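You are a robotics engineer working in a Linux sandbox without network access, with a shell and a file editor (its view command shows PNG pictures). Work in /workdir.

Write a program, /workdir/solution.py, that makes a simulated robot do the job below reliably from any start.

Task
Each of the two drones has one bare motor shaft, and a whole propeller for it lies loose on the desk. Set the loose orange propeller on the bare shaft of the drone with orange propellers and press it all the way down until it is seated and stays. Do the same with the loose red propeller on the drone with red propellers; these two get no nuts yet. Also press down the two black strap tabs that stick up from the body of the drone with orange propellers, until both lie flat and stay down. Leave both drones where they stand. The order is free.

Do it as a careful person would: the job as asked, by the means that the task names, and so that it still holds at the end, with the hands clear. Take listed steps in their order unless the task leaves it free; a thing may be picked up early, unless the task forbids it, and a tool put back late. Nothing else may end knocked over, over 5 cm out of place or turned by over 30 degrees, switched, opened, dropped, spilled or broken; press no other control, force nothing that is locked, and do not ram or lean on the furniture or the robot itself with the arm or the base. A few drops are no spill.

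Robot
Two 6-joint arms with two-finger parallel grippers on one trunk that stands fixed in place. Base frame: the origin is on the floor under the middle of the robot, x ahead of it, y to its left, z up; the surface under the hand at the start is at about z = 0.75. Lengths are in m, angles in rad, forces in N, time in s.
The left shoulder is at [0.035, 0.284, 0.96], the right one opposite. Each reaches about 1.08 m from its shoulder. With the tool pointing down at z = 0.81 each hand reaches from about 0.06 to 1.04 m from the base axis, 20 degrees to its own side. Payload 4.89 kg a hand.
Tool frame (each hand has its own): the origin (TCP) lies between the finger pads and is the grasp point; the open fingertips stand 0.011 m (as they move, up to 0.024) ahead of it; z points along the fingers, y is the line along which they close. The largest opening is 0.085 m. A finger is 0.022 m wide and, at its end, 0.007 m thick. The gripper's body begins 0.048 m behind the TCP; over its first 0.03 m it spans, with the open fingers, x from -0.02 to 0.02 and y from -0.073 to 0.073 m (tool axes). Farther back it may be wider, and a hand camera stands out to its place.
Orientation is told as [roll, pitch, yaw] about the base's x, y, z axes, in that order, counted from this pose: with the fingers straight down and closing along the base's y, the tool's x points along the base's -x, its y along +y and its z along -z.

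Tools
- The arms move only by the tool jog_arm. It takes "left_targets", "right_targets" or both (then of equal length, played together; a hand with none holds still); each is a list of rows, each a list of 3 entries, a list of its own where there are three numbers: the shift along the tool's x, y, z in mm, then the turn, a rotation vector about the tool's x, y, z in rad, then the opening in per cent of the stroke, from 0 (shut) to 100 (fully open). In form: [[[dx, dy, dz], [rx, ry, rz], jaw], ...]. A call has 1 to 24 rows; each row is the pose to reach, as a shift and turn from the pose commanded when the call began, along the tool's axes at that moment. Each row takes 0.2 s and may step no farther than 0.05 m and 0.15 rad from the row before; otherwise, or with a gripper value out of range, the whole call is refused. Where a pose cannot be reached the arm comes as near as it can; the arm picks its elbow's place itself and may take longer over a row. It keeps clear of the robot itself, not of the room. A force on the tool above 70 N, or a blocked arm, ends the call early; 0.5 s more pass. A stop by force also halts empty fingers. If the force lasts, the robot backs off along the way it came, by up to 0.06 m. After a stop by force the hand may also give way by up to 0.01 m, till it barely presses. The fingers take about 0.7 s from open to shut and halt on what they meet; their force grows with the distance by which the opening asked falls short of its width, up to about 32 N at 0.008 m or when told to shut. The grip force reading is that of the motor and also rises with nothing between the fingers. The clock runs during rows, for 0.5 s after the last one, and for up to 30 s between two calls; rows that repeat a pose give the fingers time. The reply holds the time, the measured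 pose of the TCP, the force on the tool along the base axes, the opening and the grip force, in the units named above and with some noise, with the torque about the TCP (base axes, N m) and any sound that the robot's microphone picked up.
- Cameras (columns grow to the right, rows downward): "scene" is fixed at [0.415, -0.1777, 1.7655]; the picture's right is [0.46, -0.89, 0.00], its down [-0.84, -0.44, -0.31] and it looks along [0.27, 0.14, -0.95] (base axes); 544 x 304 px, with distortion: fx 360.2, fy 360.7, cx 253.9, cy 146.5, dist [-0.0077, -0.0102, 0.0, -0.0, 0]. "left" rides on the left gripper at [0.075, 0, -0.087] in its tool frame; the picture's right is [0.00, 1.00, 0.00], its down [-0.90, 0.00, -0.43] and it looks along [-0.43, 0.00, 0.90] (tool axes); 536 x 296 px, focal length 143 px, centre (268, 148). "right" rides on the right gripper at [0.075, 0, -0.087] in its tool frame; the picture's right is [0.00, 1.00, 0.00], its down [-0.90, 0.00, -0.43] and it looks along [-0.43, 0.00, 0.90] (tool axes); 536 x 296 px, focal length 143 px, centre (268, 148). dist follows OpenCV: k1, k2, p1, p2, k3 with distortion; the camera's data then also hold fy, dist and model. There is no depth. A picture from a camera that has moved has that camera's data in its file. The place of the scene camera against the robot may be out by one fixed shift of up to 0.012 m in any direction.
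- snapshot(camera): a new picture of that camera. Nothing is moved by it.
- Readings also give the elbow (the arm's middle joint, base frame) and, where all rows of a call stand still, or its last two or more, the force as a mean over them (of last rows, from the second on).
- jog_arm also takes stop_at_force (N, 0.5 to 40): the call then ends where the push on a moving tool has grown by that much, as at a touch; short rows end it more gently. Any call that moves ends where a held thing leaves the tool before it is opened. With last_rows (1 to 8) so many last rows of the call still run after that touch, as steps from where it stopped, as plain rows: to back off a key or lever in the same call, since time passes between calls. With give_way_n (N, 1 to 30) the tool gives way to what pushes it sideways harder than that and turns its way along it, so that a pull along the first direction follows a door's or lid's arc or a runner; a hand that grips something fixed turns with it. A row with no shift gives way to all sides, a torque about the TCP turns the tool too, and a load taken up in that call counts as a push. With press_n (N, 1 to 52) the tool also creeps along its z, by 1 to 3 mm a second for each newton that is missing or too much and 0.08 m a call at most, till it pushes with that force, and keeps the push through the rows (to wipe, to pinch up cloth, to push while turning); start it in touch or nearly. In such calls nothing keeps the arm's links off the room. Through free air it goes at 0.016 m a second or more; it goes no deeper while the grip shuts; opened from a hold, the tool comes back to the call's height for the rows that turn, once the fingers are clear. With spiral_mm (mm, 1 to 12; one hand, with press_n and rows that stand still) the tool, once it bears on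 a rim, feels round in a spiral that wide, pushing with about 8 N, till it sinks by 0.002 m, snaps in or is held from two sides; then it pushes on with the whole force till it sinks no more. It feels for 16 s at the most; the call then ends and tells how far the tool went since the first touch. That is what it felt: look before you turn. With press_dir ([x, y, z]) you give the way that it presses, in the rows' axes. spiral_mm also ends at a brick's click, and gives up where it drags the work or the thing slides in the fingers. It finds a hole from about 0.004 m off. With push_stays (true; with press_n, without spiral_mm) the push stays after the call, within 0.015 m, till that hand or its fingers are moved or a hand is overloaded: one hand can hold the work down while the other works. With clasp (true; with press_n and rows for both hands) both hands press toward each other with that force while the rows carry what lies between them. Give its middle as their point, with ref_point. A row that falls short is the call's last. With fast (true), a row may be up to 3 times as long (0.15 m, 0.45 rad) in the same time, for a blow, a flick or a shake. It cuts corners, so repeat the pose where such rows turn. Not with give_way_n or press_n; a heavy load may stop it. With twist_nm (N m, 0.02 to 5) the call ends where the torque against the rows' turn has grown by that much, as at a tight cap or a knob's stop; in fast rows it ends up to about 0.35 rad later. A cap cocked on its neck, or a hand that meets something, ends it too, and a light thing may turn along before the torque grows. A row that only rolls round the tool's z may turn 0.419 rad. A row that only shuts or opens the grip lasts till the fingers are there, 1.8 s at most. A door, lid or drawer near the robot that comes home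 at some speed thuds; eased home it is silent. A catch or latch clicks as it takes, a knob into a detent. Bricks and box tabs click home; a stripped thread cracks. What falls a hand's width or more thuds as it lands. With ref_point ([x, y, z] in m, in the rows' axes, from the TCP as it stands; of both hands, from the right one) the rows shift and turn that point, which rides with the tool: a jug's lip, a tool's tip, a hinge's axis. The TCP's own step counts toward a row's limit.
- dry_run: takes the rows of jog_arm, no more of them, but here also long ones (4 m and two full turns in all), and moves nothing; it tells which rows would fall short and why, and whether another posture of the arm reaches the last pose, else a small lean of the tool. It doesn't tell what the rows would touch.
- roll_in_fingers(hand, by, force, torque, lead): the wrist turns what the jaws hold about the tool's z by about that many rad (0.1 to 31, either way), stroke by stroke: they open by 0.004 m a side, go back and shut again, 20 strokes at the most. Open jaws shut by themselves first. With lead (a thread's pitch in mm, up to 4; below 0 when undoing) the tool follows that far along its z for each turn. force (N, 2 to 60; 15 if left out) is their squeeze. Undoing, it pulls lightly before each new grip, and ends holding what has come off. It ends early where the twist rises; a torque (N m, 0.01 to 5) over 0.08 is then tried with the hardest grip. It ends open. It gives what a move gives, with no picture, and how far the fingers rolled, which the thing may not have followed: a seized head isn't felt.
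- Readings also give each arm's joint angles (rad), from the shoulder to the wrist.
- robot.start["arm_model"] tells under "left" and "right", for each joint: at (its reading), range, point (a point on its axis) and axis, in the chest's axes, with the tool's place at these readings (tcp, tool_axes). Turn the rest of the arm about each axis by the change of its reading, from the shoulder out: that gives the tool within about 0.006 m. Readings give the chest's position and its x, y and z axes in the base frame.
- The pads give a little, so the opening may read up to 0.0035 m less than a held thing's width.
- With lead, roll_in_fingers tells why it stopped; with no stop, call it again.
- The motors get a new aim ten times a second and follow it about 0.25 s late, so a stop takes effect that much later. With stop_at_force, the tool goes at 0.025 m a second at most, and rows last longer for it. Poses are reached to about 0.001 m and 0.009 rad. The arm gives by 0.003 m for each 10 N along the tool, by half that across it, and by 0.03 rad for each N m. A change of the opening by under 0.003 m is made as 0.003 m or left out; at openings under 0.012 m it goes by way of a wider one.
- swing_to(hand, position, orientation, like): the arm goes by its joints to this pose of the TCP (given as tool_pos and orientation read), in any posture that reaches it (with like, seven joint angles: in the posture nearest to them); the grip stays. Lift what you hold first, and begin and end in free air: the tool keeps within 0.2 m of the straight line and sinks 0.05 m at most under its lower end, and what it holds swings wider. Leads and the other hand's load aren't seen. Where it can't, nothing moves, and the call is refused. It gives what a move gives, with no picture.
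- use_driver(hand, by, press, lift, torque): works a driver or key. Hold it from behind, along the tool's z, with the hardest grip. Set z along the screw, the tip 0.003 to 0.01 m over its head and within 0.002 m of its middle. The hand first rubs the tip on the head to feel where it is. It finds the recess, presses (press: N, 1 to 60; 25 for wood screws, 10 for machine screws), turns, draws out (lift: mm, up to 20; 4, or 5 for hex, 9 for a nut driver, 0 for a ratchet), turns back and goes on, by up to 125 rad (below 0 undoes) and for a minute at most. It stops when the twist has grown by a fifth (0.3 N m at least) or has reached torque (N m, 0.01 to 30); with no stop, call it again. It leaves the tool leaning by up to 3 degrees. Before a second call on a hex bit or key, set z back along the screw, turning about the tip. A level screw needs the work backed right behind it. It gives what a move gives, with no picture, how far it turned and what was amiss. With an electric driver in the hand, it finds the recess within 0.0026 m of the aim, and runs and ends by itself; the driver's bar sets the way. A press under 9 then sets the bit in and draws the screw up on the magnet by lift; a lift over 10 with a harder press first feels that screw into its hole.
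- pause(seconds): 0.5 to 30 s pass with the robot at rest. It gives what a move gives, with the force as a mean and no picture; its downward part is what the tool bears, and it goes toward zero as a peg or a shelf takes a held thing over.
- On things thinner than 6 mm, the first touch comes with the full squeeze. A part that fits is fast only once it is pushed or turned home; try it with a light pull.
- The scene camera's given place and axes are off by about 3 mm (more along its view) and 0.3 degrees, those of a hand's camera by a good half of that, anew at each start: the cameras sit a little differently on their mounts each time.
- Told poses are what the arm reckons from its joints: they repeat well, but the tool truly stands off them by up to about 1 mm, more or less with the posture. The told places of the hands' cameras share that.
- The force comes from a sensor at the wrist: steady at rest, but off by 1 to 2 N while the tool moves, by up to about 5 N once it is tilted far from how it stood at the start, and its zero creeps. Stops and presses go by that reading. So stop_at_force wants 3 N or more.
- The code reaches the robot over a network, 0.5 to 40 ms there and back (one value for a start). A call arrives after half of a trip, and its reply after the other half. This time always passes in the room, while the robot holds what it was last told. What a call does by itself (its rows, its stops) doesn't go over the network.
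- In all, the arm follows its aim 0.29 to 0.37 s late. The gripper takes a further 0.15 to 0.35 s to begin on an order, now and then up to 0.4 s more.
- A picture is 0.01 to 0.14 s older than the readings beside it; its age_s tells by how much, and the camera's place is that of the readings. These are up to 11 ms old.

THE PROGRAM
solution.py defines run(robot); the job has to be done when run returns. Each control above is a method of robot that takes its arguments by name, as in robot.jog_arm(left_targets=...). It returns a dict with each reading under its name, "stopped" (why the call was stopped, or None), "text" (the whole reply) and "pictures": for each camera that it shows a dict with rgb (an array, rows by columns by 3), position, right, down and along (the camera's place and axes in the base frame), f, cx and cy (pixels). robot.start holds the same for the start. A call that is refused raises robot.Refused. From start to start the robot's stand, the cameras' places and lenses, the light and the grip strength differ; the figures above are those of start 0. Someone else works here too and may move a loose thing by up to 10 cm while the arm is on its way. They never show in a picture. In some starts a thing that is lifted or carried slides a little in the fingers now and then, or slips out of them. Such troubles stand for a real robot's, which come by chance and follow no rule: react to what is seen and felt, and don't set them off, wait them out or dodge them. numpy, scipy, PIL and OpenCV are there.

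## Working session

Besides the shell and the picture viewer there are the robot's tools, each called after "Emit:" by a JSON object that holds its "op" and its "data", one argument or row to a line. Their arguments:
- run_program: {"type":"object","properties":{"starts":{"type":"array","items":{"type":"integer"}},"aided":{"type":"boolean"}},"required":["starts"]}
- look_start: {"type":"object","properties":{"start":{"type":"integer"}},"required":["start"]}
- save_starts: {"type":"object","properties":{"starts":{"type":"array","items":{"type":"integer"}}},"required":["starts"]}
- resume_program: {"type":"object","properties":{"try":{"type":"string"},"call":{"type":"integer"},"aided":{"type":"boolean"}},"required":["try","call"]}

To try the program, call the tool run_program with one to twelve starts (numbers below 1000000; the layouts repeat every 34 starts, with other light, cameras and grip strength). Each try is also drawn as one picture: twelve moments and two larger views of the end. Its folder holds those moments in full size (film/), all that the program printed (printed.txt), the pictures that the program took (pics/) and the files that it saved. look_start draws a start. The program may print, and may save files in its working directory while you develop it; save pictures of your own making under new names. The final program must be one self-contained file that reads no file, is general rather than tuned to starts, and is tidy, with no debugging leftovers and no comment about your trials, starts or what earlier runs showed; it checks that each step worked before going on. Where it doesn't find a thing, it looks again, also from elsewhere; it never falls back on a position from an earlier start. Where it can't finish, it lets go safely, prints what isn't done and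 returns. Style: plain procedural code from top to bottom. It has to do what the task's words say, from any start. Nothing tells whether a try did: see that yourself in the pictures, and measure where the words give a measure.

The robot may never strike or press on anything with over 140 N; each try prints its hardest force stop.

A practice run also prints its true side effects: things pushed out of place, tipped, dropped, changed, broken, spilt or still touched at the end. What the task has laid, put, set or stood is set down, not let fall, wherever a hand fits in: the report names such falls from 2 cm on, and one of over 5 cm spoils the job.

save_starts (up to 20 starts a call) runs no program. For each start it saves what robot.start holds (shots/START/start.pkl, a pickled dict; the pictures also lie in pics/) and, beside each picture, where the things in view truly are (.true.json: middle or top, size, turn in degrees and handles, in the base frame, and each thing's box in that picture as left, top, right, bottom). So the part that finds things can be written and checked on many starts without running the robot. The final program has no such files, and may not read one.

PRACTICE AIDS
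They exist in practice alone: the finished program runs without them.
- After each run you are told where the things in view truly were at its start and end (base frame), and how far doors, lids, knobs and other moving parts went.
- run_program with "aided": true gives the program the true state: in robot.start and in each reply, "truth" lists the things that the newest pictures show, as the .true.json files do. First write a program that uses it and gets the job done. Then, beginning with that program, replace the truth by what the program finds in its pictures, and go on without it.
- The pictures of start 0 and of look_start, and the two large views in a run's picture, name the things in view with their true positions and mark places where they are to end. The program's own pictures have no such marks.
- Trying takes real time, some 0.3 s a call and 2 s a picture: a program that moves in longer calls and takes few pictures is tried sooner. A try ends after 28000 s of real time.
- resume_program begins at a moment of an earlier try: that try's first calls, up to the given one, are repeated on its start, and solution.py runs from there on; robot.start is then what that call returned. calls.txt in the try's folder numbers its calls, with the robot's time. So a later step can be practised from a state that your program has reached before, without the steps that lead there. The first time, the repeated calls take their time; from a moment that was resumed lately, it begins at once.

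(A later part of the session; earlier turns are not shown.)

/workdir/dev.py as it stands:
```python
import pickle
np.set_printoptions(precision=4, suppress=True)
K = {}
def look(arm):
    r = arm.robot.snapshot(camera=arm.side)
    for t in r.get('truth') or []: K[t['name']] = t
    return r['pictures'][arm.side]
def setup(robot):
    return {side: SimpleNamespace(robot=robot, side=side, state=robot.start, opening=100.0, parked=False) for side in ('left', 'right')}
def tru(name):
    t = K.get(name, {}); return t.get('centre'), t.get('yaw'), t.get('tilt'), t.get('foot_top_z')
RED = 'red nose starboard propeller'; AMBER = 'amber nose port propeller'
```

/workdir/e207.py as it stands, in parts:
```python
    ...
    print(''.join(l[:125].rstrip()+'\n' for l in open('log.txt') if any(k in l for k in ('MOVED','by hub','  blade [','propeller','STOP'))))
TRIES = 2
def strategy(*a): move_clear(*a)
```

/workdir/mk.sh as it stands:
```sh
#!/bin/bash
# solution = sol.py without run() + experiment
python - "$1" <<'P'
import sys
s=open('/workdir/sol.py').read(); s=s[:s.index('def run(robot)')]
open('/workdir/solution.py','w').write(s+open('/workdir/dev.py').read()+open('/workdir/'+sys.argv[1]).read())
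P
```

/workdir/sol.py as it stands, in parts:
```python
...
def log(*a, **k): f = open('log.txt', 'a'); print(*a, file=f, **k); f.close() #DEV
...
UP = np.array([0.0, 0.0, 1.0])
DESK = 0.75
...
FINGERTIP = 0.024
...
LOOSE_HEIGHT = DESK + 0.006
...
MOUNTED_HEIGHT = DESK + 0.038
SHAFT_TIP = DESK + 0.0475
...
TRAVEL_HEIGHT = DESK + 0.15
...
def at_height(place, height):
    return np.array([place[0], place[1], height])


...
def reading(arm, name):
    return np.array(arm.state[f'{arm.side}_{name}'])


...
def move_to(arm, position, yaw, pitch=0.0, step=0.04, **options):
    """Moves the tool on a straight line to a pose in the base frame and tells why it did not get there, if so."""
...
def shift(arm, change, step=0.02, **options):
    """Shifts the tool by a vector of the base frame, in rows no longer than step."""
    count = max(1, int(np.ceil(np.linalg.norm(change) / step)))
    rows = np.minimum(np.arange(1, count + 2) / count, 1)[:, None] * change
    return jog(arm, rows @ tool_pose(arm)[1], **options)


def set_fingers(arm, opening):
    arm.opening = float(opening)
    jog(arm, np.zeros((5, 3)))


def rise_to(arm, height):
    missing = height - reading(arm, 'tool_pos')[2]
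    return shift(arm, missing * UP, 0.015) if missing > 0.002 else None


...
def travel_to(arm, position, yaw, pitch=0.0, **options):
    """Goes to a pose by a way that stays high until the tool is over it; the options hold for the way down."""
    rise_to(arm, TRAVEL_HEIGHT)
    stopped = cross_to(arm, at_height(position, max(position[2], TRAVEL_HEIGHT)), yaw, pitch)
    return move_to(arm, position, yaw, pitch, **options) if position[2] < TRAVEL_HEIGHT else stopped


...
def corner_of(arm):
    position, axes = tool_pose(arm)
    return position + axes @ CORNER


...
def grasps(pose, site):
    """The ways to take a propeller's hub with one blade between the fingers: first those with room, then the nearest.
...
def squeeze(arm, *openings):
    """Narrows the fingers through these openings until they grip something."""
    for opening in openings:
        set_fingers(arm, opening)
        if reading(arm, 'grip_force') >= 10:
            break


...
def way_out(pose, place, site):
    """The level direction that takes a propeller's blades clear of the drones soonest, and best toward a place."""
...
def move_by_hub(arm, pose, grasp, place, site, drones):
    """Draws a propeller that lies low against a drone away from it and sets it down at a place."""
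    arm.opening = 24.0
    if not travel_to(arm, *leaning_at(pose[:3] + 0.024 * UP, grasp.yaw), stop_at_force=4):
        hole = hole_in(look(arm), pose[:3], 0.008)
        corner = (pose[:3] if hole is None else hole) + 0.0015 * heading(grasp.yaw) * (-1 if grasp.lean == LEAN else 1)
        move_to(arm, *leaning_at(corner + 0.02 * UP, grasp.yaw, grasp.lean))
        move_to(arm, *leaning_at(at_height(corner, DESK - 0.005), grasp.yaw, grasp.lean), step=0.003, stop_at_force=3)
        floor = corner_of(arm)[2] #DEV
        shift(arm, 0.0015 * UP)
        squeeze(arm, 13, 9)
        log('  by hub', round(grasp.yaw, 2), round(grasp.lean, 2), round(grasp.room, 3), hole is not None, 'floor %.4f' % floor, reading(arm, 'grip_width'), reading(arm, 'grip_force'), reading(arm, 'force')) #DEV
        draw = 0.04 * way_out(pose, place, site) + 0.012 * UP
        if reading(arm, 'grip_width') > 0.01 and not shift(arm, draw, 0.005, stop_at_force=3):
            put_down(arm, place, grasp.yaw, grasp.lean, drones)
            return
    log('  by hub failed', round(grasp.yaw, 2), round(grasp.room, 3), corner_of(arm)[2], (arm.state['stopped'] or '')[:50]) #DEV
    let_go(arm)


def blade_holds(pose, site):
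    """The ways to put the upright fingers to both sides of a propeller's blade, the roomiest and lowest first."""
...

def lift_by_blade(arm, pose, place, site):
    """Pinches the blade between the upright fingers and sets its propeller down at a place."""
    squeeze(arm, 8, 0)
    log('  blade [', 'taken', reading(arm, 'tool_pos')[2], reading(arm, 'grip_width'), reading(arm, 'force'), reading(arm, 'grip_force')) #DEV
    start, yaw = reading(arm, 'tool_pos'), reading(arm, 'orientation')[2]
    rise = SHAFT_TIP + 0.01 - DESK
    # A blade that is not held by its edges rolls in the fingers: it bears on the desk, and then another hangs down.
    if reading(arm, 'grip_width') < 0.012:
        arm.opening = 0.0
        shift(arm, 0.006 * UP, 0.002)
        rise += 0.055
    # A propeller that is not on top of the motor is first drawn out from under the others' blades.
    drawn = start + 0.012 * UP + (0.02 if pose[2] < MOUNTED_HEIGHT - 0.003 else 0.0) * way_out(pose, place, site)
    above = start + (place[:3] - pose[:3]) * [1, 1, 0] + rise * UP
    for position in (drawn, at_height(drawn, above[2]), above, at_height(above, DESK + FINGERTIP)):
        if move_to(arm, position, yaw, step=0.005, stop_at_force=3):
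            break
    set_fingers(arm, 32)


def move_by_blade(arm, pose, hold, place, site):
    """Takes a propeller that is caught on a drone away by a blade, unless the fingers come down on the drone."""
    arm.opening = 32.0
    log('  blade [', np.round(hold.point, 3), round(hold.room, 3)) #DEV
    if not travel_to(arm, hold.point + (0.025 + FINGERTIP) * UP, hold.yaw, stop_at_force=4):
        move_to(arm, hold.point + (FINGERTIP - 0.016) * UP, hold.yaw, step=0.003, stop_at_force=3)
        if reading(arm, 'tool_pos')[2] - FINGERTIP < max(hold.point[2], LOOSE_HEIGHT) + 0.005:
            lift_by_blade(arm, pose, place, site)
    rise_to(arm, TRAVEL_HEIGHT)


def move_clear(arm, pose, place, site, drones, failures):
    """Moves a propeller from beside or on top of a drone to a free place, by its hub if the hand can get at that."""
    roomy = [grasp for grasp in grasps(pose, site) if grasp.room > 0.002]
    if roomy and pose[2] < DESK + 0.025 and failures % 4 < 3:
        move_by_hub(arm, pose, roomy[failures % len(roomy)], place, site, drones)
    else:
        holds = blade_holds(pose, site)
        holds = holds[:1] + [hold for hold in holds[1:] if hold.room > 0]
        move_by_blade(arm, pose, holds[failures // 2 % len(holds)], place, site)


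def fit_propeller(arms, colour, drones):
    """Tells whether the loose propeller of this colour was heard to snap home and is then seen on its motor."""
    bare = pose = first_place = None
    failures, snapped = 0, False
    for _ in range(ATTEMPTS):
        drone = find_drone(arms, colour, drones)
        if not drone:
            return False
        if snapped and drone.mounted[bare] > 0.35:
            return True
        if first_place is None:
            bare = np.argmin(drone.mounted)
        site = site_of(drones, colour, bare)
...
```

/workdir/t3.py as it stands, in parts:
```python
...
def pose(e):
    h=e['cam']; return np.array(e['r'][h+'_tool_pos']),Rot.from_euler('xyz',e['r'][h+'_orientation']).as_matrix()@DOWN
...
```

Emit:
{"op": "resume_program", "data": {
  "try": "069_start52",
  "call": 34,
  "aided": true
}}

```text
start 52: the program ran to its end; ended at 132 s after 62 calls; force stops 0; side effects: none; picture: runs/075_start52/film.png
truly, at the start (base frame, m): amber drone nose port motor middle [0.745, -0.205, 0.776], turned to -0.0 degrees (shut 0.0, open 360.0); red drone nose starboard motor middle [0.765, 0.209, 0.776], turned to 0.0 degrees (shut 0.0, open 360.0); amber drone nose strap tab middle [0.839, -0.075, 0.808], turned to 70.0 degrees (shut 0.0, open 70.0); amber drone tail strap tab middle [0.864, -0.201, 0.817], turned to 70.0 degrees (shut 0.0, open 70.0); amber nose port propeller middle [0.75, -0.396, 0.757], turned -90.0 degrees; amber tail port propeller middle [0.868, -0.221, 0.788], turned -90.0 degrees; amber drone tail port motor middle [0.877, -0.228, 0.776], turned to -0.0 degrees (shut 0.0, open 360.0); amber drone nose battery strap middle [0.831, -0.13, 0.797], slid to -0.0 (shut -0.003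, open 0.003); padded pouch middle [0.92, -0.377, 0.77]; amber drone tail battery strap middle [0.873, -0.146, 0.797], slid to -0.0 (shut -0.003, open 0.003); red nose port propeller middle [0.74, 0.019, 0.786], turned -89.0 degrees; amber-propeller drone middle [0.825, -0.126, 0.777], turned -99.0 degrees; drone video goggles middle [0.793, -0.592, 0.801], turned -20.0 degrees; red drone nose port motor middle [0.736, 0.031, 0.775], turned to 0.3 degrees (shut 0.0, open 360.0); amber drone power socket middle [0.921, -0.149, 0.805], turned to 32.0 degrees (shut -15.0, open 45.0); amber drone power wires middle [0.91, -0.141, 0.787], turned to -0.0 degrees (shut -10.0, open 10.0)
truly, at the end (base frame, m): amber drone nose port motor middle [0.72, -0.2, 0.779], turned to 21.6 degrees (shut 0.0, open 360.0); red drone nose starboard motor middle [0.768, 0.21, 0.776], turned to 0.0 degrees (shut 0.0, open 360.0); amber drone nose strap tab middle [0.825, -0.077, 0.809], turned to 70.0 degrees (shut 0.0, open 70.0); amber drone tail strap tab middle [0.841, -0.205, 0.816], turned to 70.0 degrees (shut 0.0, open 70.0); amber drone power socket middle [0.901, -0.158, 0.802], turned to 32.0 degrees (shut -15.0, open 45.0); amber drone tail battery strap middle [0.853, -0.151, 0.796], slid to 0.0 (shut -0.003, open 0.003); amber drone nose battery strap middle [0.812, -0.132, 0.798], slid to 0.0 (shut -0.003, open 0.003); amber drone power wires middle [0.89, -0.148, 0.785], turned to -0.1 degrees (shut -10.0, open 10.0); amber tail port propeller middle [0.842, -0.225, 0.787], turned -94.0 degrees; amber tail starboard propeller middle [0.894, -0.069, 0.786], turned -92.0 degrees; amber-propeller drone middle [0.806, -0.127, 0.778], turned -103.0 degrees; amber drone tail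 starboard motor middle [0.893, -0.054, 0.774], turned to 1.9 degrees (shut 0.0, open 360.0); desk pad middle [0.825, -0.097, 0.751], turned -89.0 degrees; propeller nut middle [0.868, 0.009, 0.793], turned -88.0 degrees; propeller nut middle [0.763, -0.022, 0.799], turned -108.0 degrees; red tail port propeller middle [0.863, 0.021, 0.785], turned -88.0 degrees
truly, parts that move: amber drone nose port motor turns from 0 (shut) to 360 (open) degrees: -0 at the start, -0.2 to 21.6 on the way, 21.6 at the end; red drone nose starboard motor turns from 0 (shut) to 360 (open) degrees: 0 at the start, 0 to 0 on the way, 0 at the end; amber drone nose strap tab turns from 0 (shut) to 70 (open) degrees: 70 at the start, 70 to 70 on the way, 70 at the end; amber drone tail strap tab turns from 0 (shut) to 70 (open) degrees: 70 at the start, 70 to 70 on the way, 70 at the end; amber drone tail port motor turns from 0 (shut) to 360 (open) degrees: -0 at the start, -0 to -0 on the way, -0 at the end; amber drone nose battery strap slides from -3 (shut) to 3 (open) mm: -0 at the start, -0 to -0 on the way, 0 at the end; amber drone tail battery strap slides from -3 (shut) to 3 (open) mm: -0 at the start, -0 to -0 on the way, 0 at the end; red drone nose port motor turns from 0 (shut) to 360 (open) degrees: 0.3 at the start, 0.3 to 20.5 on the way, 17.8 at the end
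  propeller orange [ 0.732 -0.182  0.774 -0.511 -0.002  0.289]
  blade [ [ 0.697 -0.153  0.757] 0.033
     move_by_blade:804 z 0.778 w 0.0276 STOP ([0.724, -0.199, 0.767], -102.0, 10, [0.751, 0.784])
  blade [ taken 0.7824 0.0079 [-2.3 -1.   8.5] 20.9
     lift_by_blade:794 z 0.790 w 0.0065 STOP ([0.719, -0.193, 0.775], -89.0, 34, [0.731, 0.819]) MOVED 9
  DRONE MOVED [-0.003  0.005 -0.034]
  propeller orange [ 0.725 -0.177  0.764 -0.176 -0.111  0.418]
  blade [ [ 0.686 -0.149  0.755] 0.042
     move_by_blade:804 z 0.779 w 0.0271 STOP ([0.722, -0.191, 0.767], -94.0, 13, [0.75, 0.784])
  blade [ taken 0.7828 0.0077 [-2.8  0.1  7.5] 16.5
     lift_by_blade:794 z 0.795 w 0.0065  ([0.704, -0.19, 0.778], -86.0, 28, [0.74, 0.816]) MOVED 15
     lift_by_blade:794 z 0.861 w 0.0000 STOP ([0.691, -0.194, 0.758], -84.0, 6, [0.747, 0.769]) MOVED 5
  DRONE MOVED [-0.017 -0.006 -0.039]
```

```bash
cd /workdir && python - <<'E'
s=open('sol.py').read()
def cut(s,a,b): i=s.index(a); return i,s.index(b,i)
def rep(s,a,b,new): i,j=cut(s,a,b); return s[:i]+new+s[j:]
s=rep(s,'def lift_by_blade','def fit_propeller','''def move_by_blade(arm, pose, hold, place, site):
    """Lifts a propeller that is caught on a drone by the edges of a blade and sets it down at a place."""
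    arm.opening = 32.0
    log('  blade [', np.round(hold.point, 3), round(hold.room, 3)) #DEV
    if not travel_to(arm, hold.point + (0.025 + FINGERTIP) * UP, hold.yaw, stop_at_force=4):
        move_to(arm, hold.point + (FINGERTIP - 0.016) * UP, hold.yaw, step=0.003, stop_at_force=3)
        start = reading(arm, 'tool_pos')
        if start[2] - FINGERTIP < max(hold.point[2], LOOSE_HEIGHT) + 0.005:
            # Shutting any farther on a blade whose edges are not caught would roll the propeller against the drone.
            set_fingers(arm, 12)
        log('  blade [', 'taken', start[2], reading(arm, 'tool_pos')[2], reading(arm, 'grip_width'), reading(arm, 'force'), reading(arm, 'grip_force')) #DEV
        if reading(arm, 'grip_force') > 5 and reading(arm, 'grip_width') > 0.0115:
            # A propeller that is not on top of the motor is first drawn out from under the others' blades.
            drawn = start + 0.012 * UP + 0.02 * (pose[2] < MOUNTED_HEIGHT - 0.003) * way_out(pose, place, site)
            above = start + (place[:3] - pose[:3]) * [1, 1, 0] + (SHAFT_TIP + 0.01 - DESK) * UP
            for position in (drawn, at_height(drawn, above[2]), above, at_height(above, DESK + FINGERTIP)):
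                if move_to(arm, position, hold.yaw, step=0.005, stop_at_force=3):
                    break
        set_fingers(arm, 32)
    rise_to(arm, TRAVEL_HEIGHT)


def move_clear(arm, pose, place, site, drones, failures):
    """Moves a propeller from a drone to a free place: a low one by its hub, a high one by a blade, or else in turn."""
    roomy = [grasp for grasp in grasps(pose, site) if grasp.room > -0.004]
    if roomy and (pose[2] < DESK + 0.022) == (failures % 3 < 2):
        move_by_hub(arm, pose, roomy[failures // 3 % len(roomy)], place, site, drones)
    else:
        holds = blade_holds(pose, site)
        holds = holds[:1] + [hold for hold in holds[1:] if hold.room > 0]
        move_by_blade(arm, pose, holds[failures % len(holds)], place, site)


''')
s=s.replace('''        shift(arm, 0.0015 * UP)
        squeeze(arm, 13, 9)
        log('  by hub',''','''        if corner_of(arm)[2] < max(pose[2], LOOSE_HEIGHT + 0.005) + 0.003:
            shift(arm, 0.0015 * UP)
            squeeze(arm, 13)
        log('  by hub',''')
s=s.replace("if reading(arm, 'grip_width') > 0.01 and not shift(arm, draw","if reading(arm, 'grip_force') > 5 and not shift(arm, draw")
open('sol.py','w').write(s)
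E
grep -v '#DEV' sol.py | awk 'length>120'; sed -i 's/^TRIES = 2/TRIES = 3/' e207.py; ./mk.sh e207.py
```

```text
(no output)
```

Emit:
{"op": "resume_program", "data": {
  "try": "069_start1",
  "call": 34,
  "aided": true
}}

```text
start 1: the program ran to its end; ended at 158 s after 76 calls; force stops 0; side effects: none; picture: runs/076_start1/film.png
truly, at the start (base frame, m): amber drone nose port motor middle [0.695, -0.155, 0.776], turned to -0.0 degrees (shut 0.0, open 360.0); red drone nose starboard motor middle [0.715, 0.259, 0.776], turned to 0.0 degrees (shut 0.0, open 360.0); amber drone nose strap tab middle [0.789, -0.025, 0.808], turned to 70.0 degrees (shut 0.0, open 70.0); amber drone tail strap tab middle [0.814, -0.151, 0.817], turned to 70.0 degrees (shut 0.0, open 70.0); amber nose port propeller middle [0.7, -0.346, 0.757], turned -90.0 degrees; red nose port propeller middle [0.69, 0.069, 0.786], turned -89.0 degrees; red drone nose port motor middle [0.686, 0.081, 0.775], turned to 0.3 degrees (shut 0.0, open 360.0); red drone nose strap tab middle [0.777, 0.197, 0.796], turned to -0.0 degrees (shut 0.0, open 70.0); red drone nose battery strap middle [0.772, 0.172, 0.79], slid to -0.0 (shut -0.003, open 0.003); red-propeller drone middle [0.767, 0.159, 0.777], turned -99.0 degrees; amber nose starboard propeller middle [0.727, 0.038, 0.788], turned -90.0 degrees; amber drone nose starboard motor middle [0.723, 0.026, 0.776], turned to -0.1 degrees (shut 0.0, open 360.0); amber tail port propeller middle [0.818, -0.171, 0.788], turned -90.0 degrees; amber drone nose battery strap middle [0.781, -0.08, 0.797], slid to -0.0 (shut -0.003, open 0.003); red drone tail strap tab middle [0.807, 0.115, 0.797], turned to -0.0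 degrees (shut 0.0, open 70.0); red drone tail battery strap middle [0.812, 0.14, 0.792], slid to -0.0 (shut -0.003, open 0.003)
truly, at the end (base frame, m): amber drone nose port motor middle [0.699, -0.158, 0.776], turned to -1.8 degrees (shut 0.0, open 360.0); red drone nose starboard motor middle [0.715, 0.259, 0.776], turned to 0.0 degrees (shut 0.0, open 360.0); amber drone nose strap tab middle [0.786, -0.023, 0.808], turned to 70.0 degrees (shut 0.0, open 70.0); amber drone tail strap tab middle [0.818, -0.148, 0.817], turned to 70.0 degrees (shut 0.0, open 70.0); amber drone power socket middle [0.872, -0.093, 0.805], turned to 32.0 degrees (shut -15.0, open 45.0); amber drone tail battery strap middle [0.823, -0.092, 0.797], slid to -0.0 (shut -0.003, open 0.003); amber drone nose battery strap middle [0.78, -0.078, 0.797], slid to -0.0 (shut -0.003, open 0.003); amber drone power wires middle [0.86, -0.085, 0.787], turned to -0.0 degrees (shut -10.0, open 10.0); amber tail port propeller middle [0.823, -0.167, 0.788], turned -87.0 degrees; amber tail starboard propeller middle [0.851, -0.006, 0.788], turned -96.0 degrees; amber-propeller drone middle [0.775, -0.075, 0.777], turned -96.0 degrees; amber drone tail starboard motor middle [0.851, 0.009, 0.776], turned to -9.1 degrees (shut 0.0, open 360.0); desk pad middle [0.775, -0.047, 0.751], turned -89.0 degrees; propeller nut middle [0.819, 0.059, 0.793], turned -90.0 degrees; red tail port propeller middle [0.814, 0.071, 0.786], turned -90.0 degrees; propeller nut middle [0.717, 0.024, 0.795], turned -90.0 degrees
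truly, parts that move: amber drone nose port motor turns from 0 (shut) to 360 (open) degrees: -0 at the start, -1.8 to 0.9 on the way, -1.8 at the end; red drone nose starboard motor turns from 0 (shut) to 360 (open) degrees: 0 at the start, 0 to 0 on the way, 0 at the end; amber drone nose strap tab turns from 0 (shut) to 70 (open) degrees: 70 at the start, 70 to 70 on the way, 70 at the end; amber drone tail strap tab turns from 0 (shut) to 70 (open) degrees: 70 at the start, 70 to 70 on the way, 70 at the end; red drone nose port motor turns from 0 (shut) to 360 (open) degrees: 0.3 at the start, 0.3 to 2 on the way, 2 at the end; red drone nose strap tab turns from 0 (shut) to 70 (open) degrees: -0 at the start, -0 to -0 on the way, -0 at the end; red drone nose battery strap slides from -3 (shut) to 3 (open) mm: -0 at the start, -0 to -0 on the way, -0 at the end; amber drone nose starboard motor turns from 0 (shut) to 360 (open) degrees: -0.1 at the start, -3 to -0.1 on the way, -3 at the end
  propeller orange [ 0.677 -0.133  0.764 -0.074 -0.22  -0.174]
     move_by_hub:754 z 0.804 w 0.0201 STOP ([0.67, -0.143, 0.761], -128.0, 9, [0.745, 0.777])
  by hub -0.43 0.89 -0.003 True floor 0.7802 0.0201 0.1 [-2.   3.1  1.8]
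  by hub failed -0.43 -0.003 0.7801936038913432 stopped in row 4 (right hand): the force on the to
  propeller orange [ 0.678 -0.132  0.765 -0.043 -0.12  -0.163]
     move_by_hub:754 z 0.802 w 0.0201 STOP ([0.67, -0.143, 0.761], -128.0, 9, [0.745, 0.777])
  by hub -0.42 0.89 -0.003 True floor 0.7784 0.0201 0.0 [-2.2  3.3  1.5]
  by hub failed -0.42 -0.003 0.7784234016615811 stopped in row 5 (right hand): the force on the to
  propeller orange [ 0.678 -0.132  0.763 -0.096 -0.13  -0.156]
  blade [ [ 0.648 -0.169  0.763] 0.014
     move_by_blade:785 z 0.779 w 0.0267 STOP ([0.67, -0.143, 0.761], -128.0, 9, [0.745, 0.777])
  STOP stopped in row 5 (right hand): the held thing left the tool; the commanded pose is now the measured one [ 0.6473 -0.16
     move_by_blade:789 z 0.782 w 0.0084 STOP ([0.671, -0.143, 0.763], -128.0, 7, [0.751, 0.774]) MOVED 2
  blade [ taken 0.7787 0.7817 0.0084 [-2.5  1.   5.7] 6.7
```

Emit:
{"op": "resume_program", "data": {
  "try": "069_start52",
  "call": 34,
  "aided": true
}}

```text
start 52: the program ran to its end; ended at 145 s after 68 calls; force stops 0; side effects: none; picture: runs/077_start52/film.png
truly, at the start (base frame, m): amber drone nose port motor middle [0.745, -0.205, 0.776], turned to -0.0 degrees (shut 0.0, open 360.0); red drone nose starboard motor middle [0.765, 0.209, 0.776], turned to 0.0 degrees (shut 0.0, open 360.0); amber drone nose strap tab middle [0.839, -0.075, 0.808], turned to 70.0 degrees (shut 0.0, open 70.0); amber drone tail strap tab middle [0.864, -0.201, 0.817], turned to 70.0 degrees (shut 0.0, open 70.0); amber nose port propeller middle [0.75, -0.396, 0.757], turned -90.0 degrees; amber tail port propeller middle [0.868, -0.221, 0.788], turned -90.0 degrees; amber drone tail port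 motor middle [0.877, -0.228, 0.776], turned to -0.0 degrees (shut 0.0, open 360.0); amber drone nose battery strap middle [0.831, -0.13, 0.797], slid to -0.0 (shut -0.003, open 0.003); padded pouch middle [0.92, -0.377, 0.77]; amber drone tail battery strap middle [0.873, -0.146, 0.797], slid to -0.0 (shut -0.003, open 0.003); red nose port propeller middle [0.74, 0.019, 0.786], turned -89.0 degrees; amber-propeller drone middle [0.825, -0.126, 0.777], turned -99.0 degrees; drone video goggles middle [0.793, -0.592, 0.801], turned -20.0 degrees; red drone nose port motor middle [0.736, 0.031, 0.775], turned to 0.3 degrees (shut 0.0, open 360.0); amber drone power socket middle [0.921, -0.149, 0.805], turned to 32.0 degrees (shut -15.0, open 45.0); amber drone power wires middle [0.91, -0.141, 0.787], turned to -0.0 degrees (shut -10.0, open 10.0)
truly, at the end (base frame, m): amber drone nose port motor middle [0.745, -0.206, 0.776], turned to 0.3 degrees (shut 0.0, open 360.0); red drone nose starboard motor middle [0.765, 0.209, 0.776], turned to 0.0 degrees (shut 0.0, open 360.0); amber drone nose strap tab middle [0.839, -0.074, 0.808], turned to 70.0 degrees (shut 0.0, open 70.0); amber drone tail strap tab middle [0.865, -0.2, 0.817], turned to 70.0 degrees (shut 0.0, open 70.0); amber nose port propeller middle [0.724, -0.385, 0.757], turned -97.0 degrees; padded pouch middle [0.92, -0.377, 0.77]; amber tail port propeller middle [0.869, -0.22, 0.788], turned -90.0 degrees; amber drone tail port motor middle [0.878, -0.227, 0.776], turned to -0.0 degrees (shut 0.0, open 360.0); speaker volume knob middle [1.0, -0.404, 0.777], turned to 130.0 degrees (shut 0.0, open 270.0); amber drone tail battery strap middle [0.873, -0.146, 0.797], slid to -0.0 (shut -0.003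, open 0.003); amber drone nose battery strap middle [0.831, -0.129, 0.797], slid to -0.0 (shut -0.003, open 0.003); drone video goggles middle [0.793, -0.592, 0.801], turned -20.0 degrees; amber drone power socket middle [0.921, -0.148, 0.805], turned to 32.0 degrees (shut -15.0, open 45.0); main speaker middle [1.064, -0.358, 0.837], turned -93.0 degrees; amber drone power wires middle [0.91, -0.14, 0.787], turned to -0.0 degrees (shut -10.0, open 10.0); amber-propeller drone middle [0.825, -0.126, 0.777], turned -99.0 degrees
truly, parts that move: amber drone nose port motor turns from 0 (shut) to 360 (open) degrees: -0 at the start, -0 to 0.3 on the way, 0.3 at the end; red drone nose starboard motor turns from 0 (shut) to 360 (open) degrees: 0 at the start, 0 to 0 on the way, 0 at the end; amber drone nose strap tab turns from 0 (shut) to 70 (open) degrees: 70 at the start, 70 to 70 on the way, 70 at the end; amber drone tail strap tab turns from 0 (shut) to 70 (open) degrees: 70 at the start, 70 to 70 on the way, 70 at the end; amber drone tail port motor turns from 0 (shut) to 360 (open) degrees: -0 at the start, -0 to -0 on the way, -0 at the end; amber drone nose battery strap slides from -3 (shut) to 3 (open) mm: -0 at the start, -0 to -0 on the way, -0 at the end; amber drone tail battery strap slides from -3 (shut) to 3 (open) mm: -0 at the start, -0 to -0 on the way, -0 at the end; red drone nose port motor turns from 0 (shut) to 360 (open) degrees: 0.3 at the start, 0.3 to 0.4 on the way, 0.4 at the end
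  propeller orange [ 0.732 -0.182  0.774 -0.503 -0.009  0.282]
  blade [ [ 0.698 -0.153  0.758] 0.033
     move_by_blade:785 z 0.779 w 0.0276 STOP ([0.722, -0.199, 0.767], -103.0, 10, [0.751, 0.784])
  blade [ taken 0.7787 0.7806 0.0108 [-0.6 -1.3  4.5] 6.8
  propeller orange [ 0.731 -0.181  0.767 -0.065 -0.155  0.339]
     move_by_hub:754 z 0.785 w 0.0204 STOP ([0.727, -0.197, 0.767], -99.0, 10, [0.751, 0.784])
  by hub 2.17 0.89 0.003 True floor 0.7616 0.0127 16.1 [-2.3 -1.6 -0.4]
     move_by_hub:762 z 0.779 w 0.0163 STOP ([0.724, -0.384, 0.757], -97.0, 0, [0.753, 0.761])
  propeller orange [ 0.731 -0.369  0.756  0.     0.     0.381]
```

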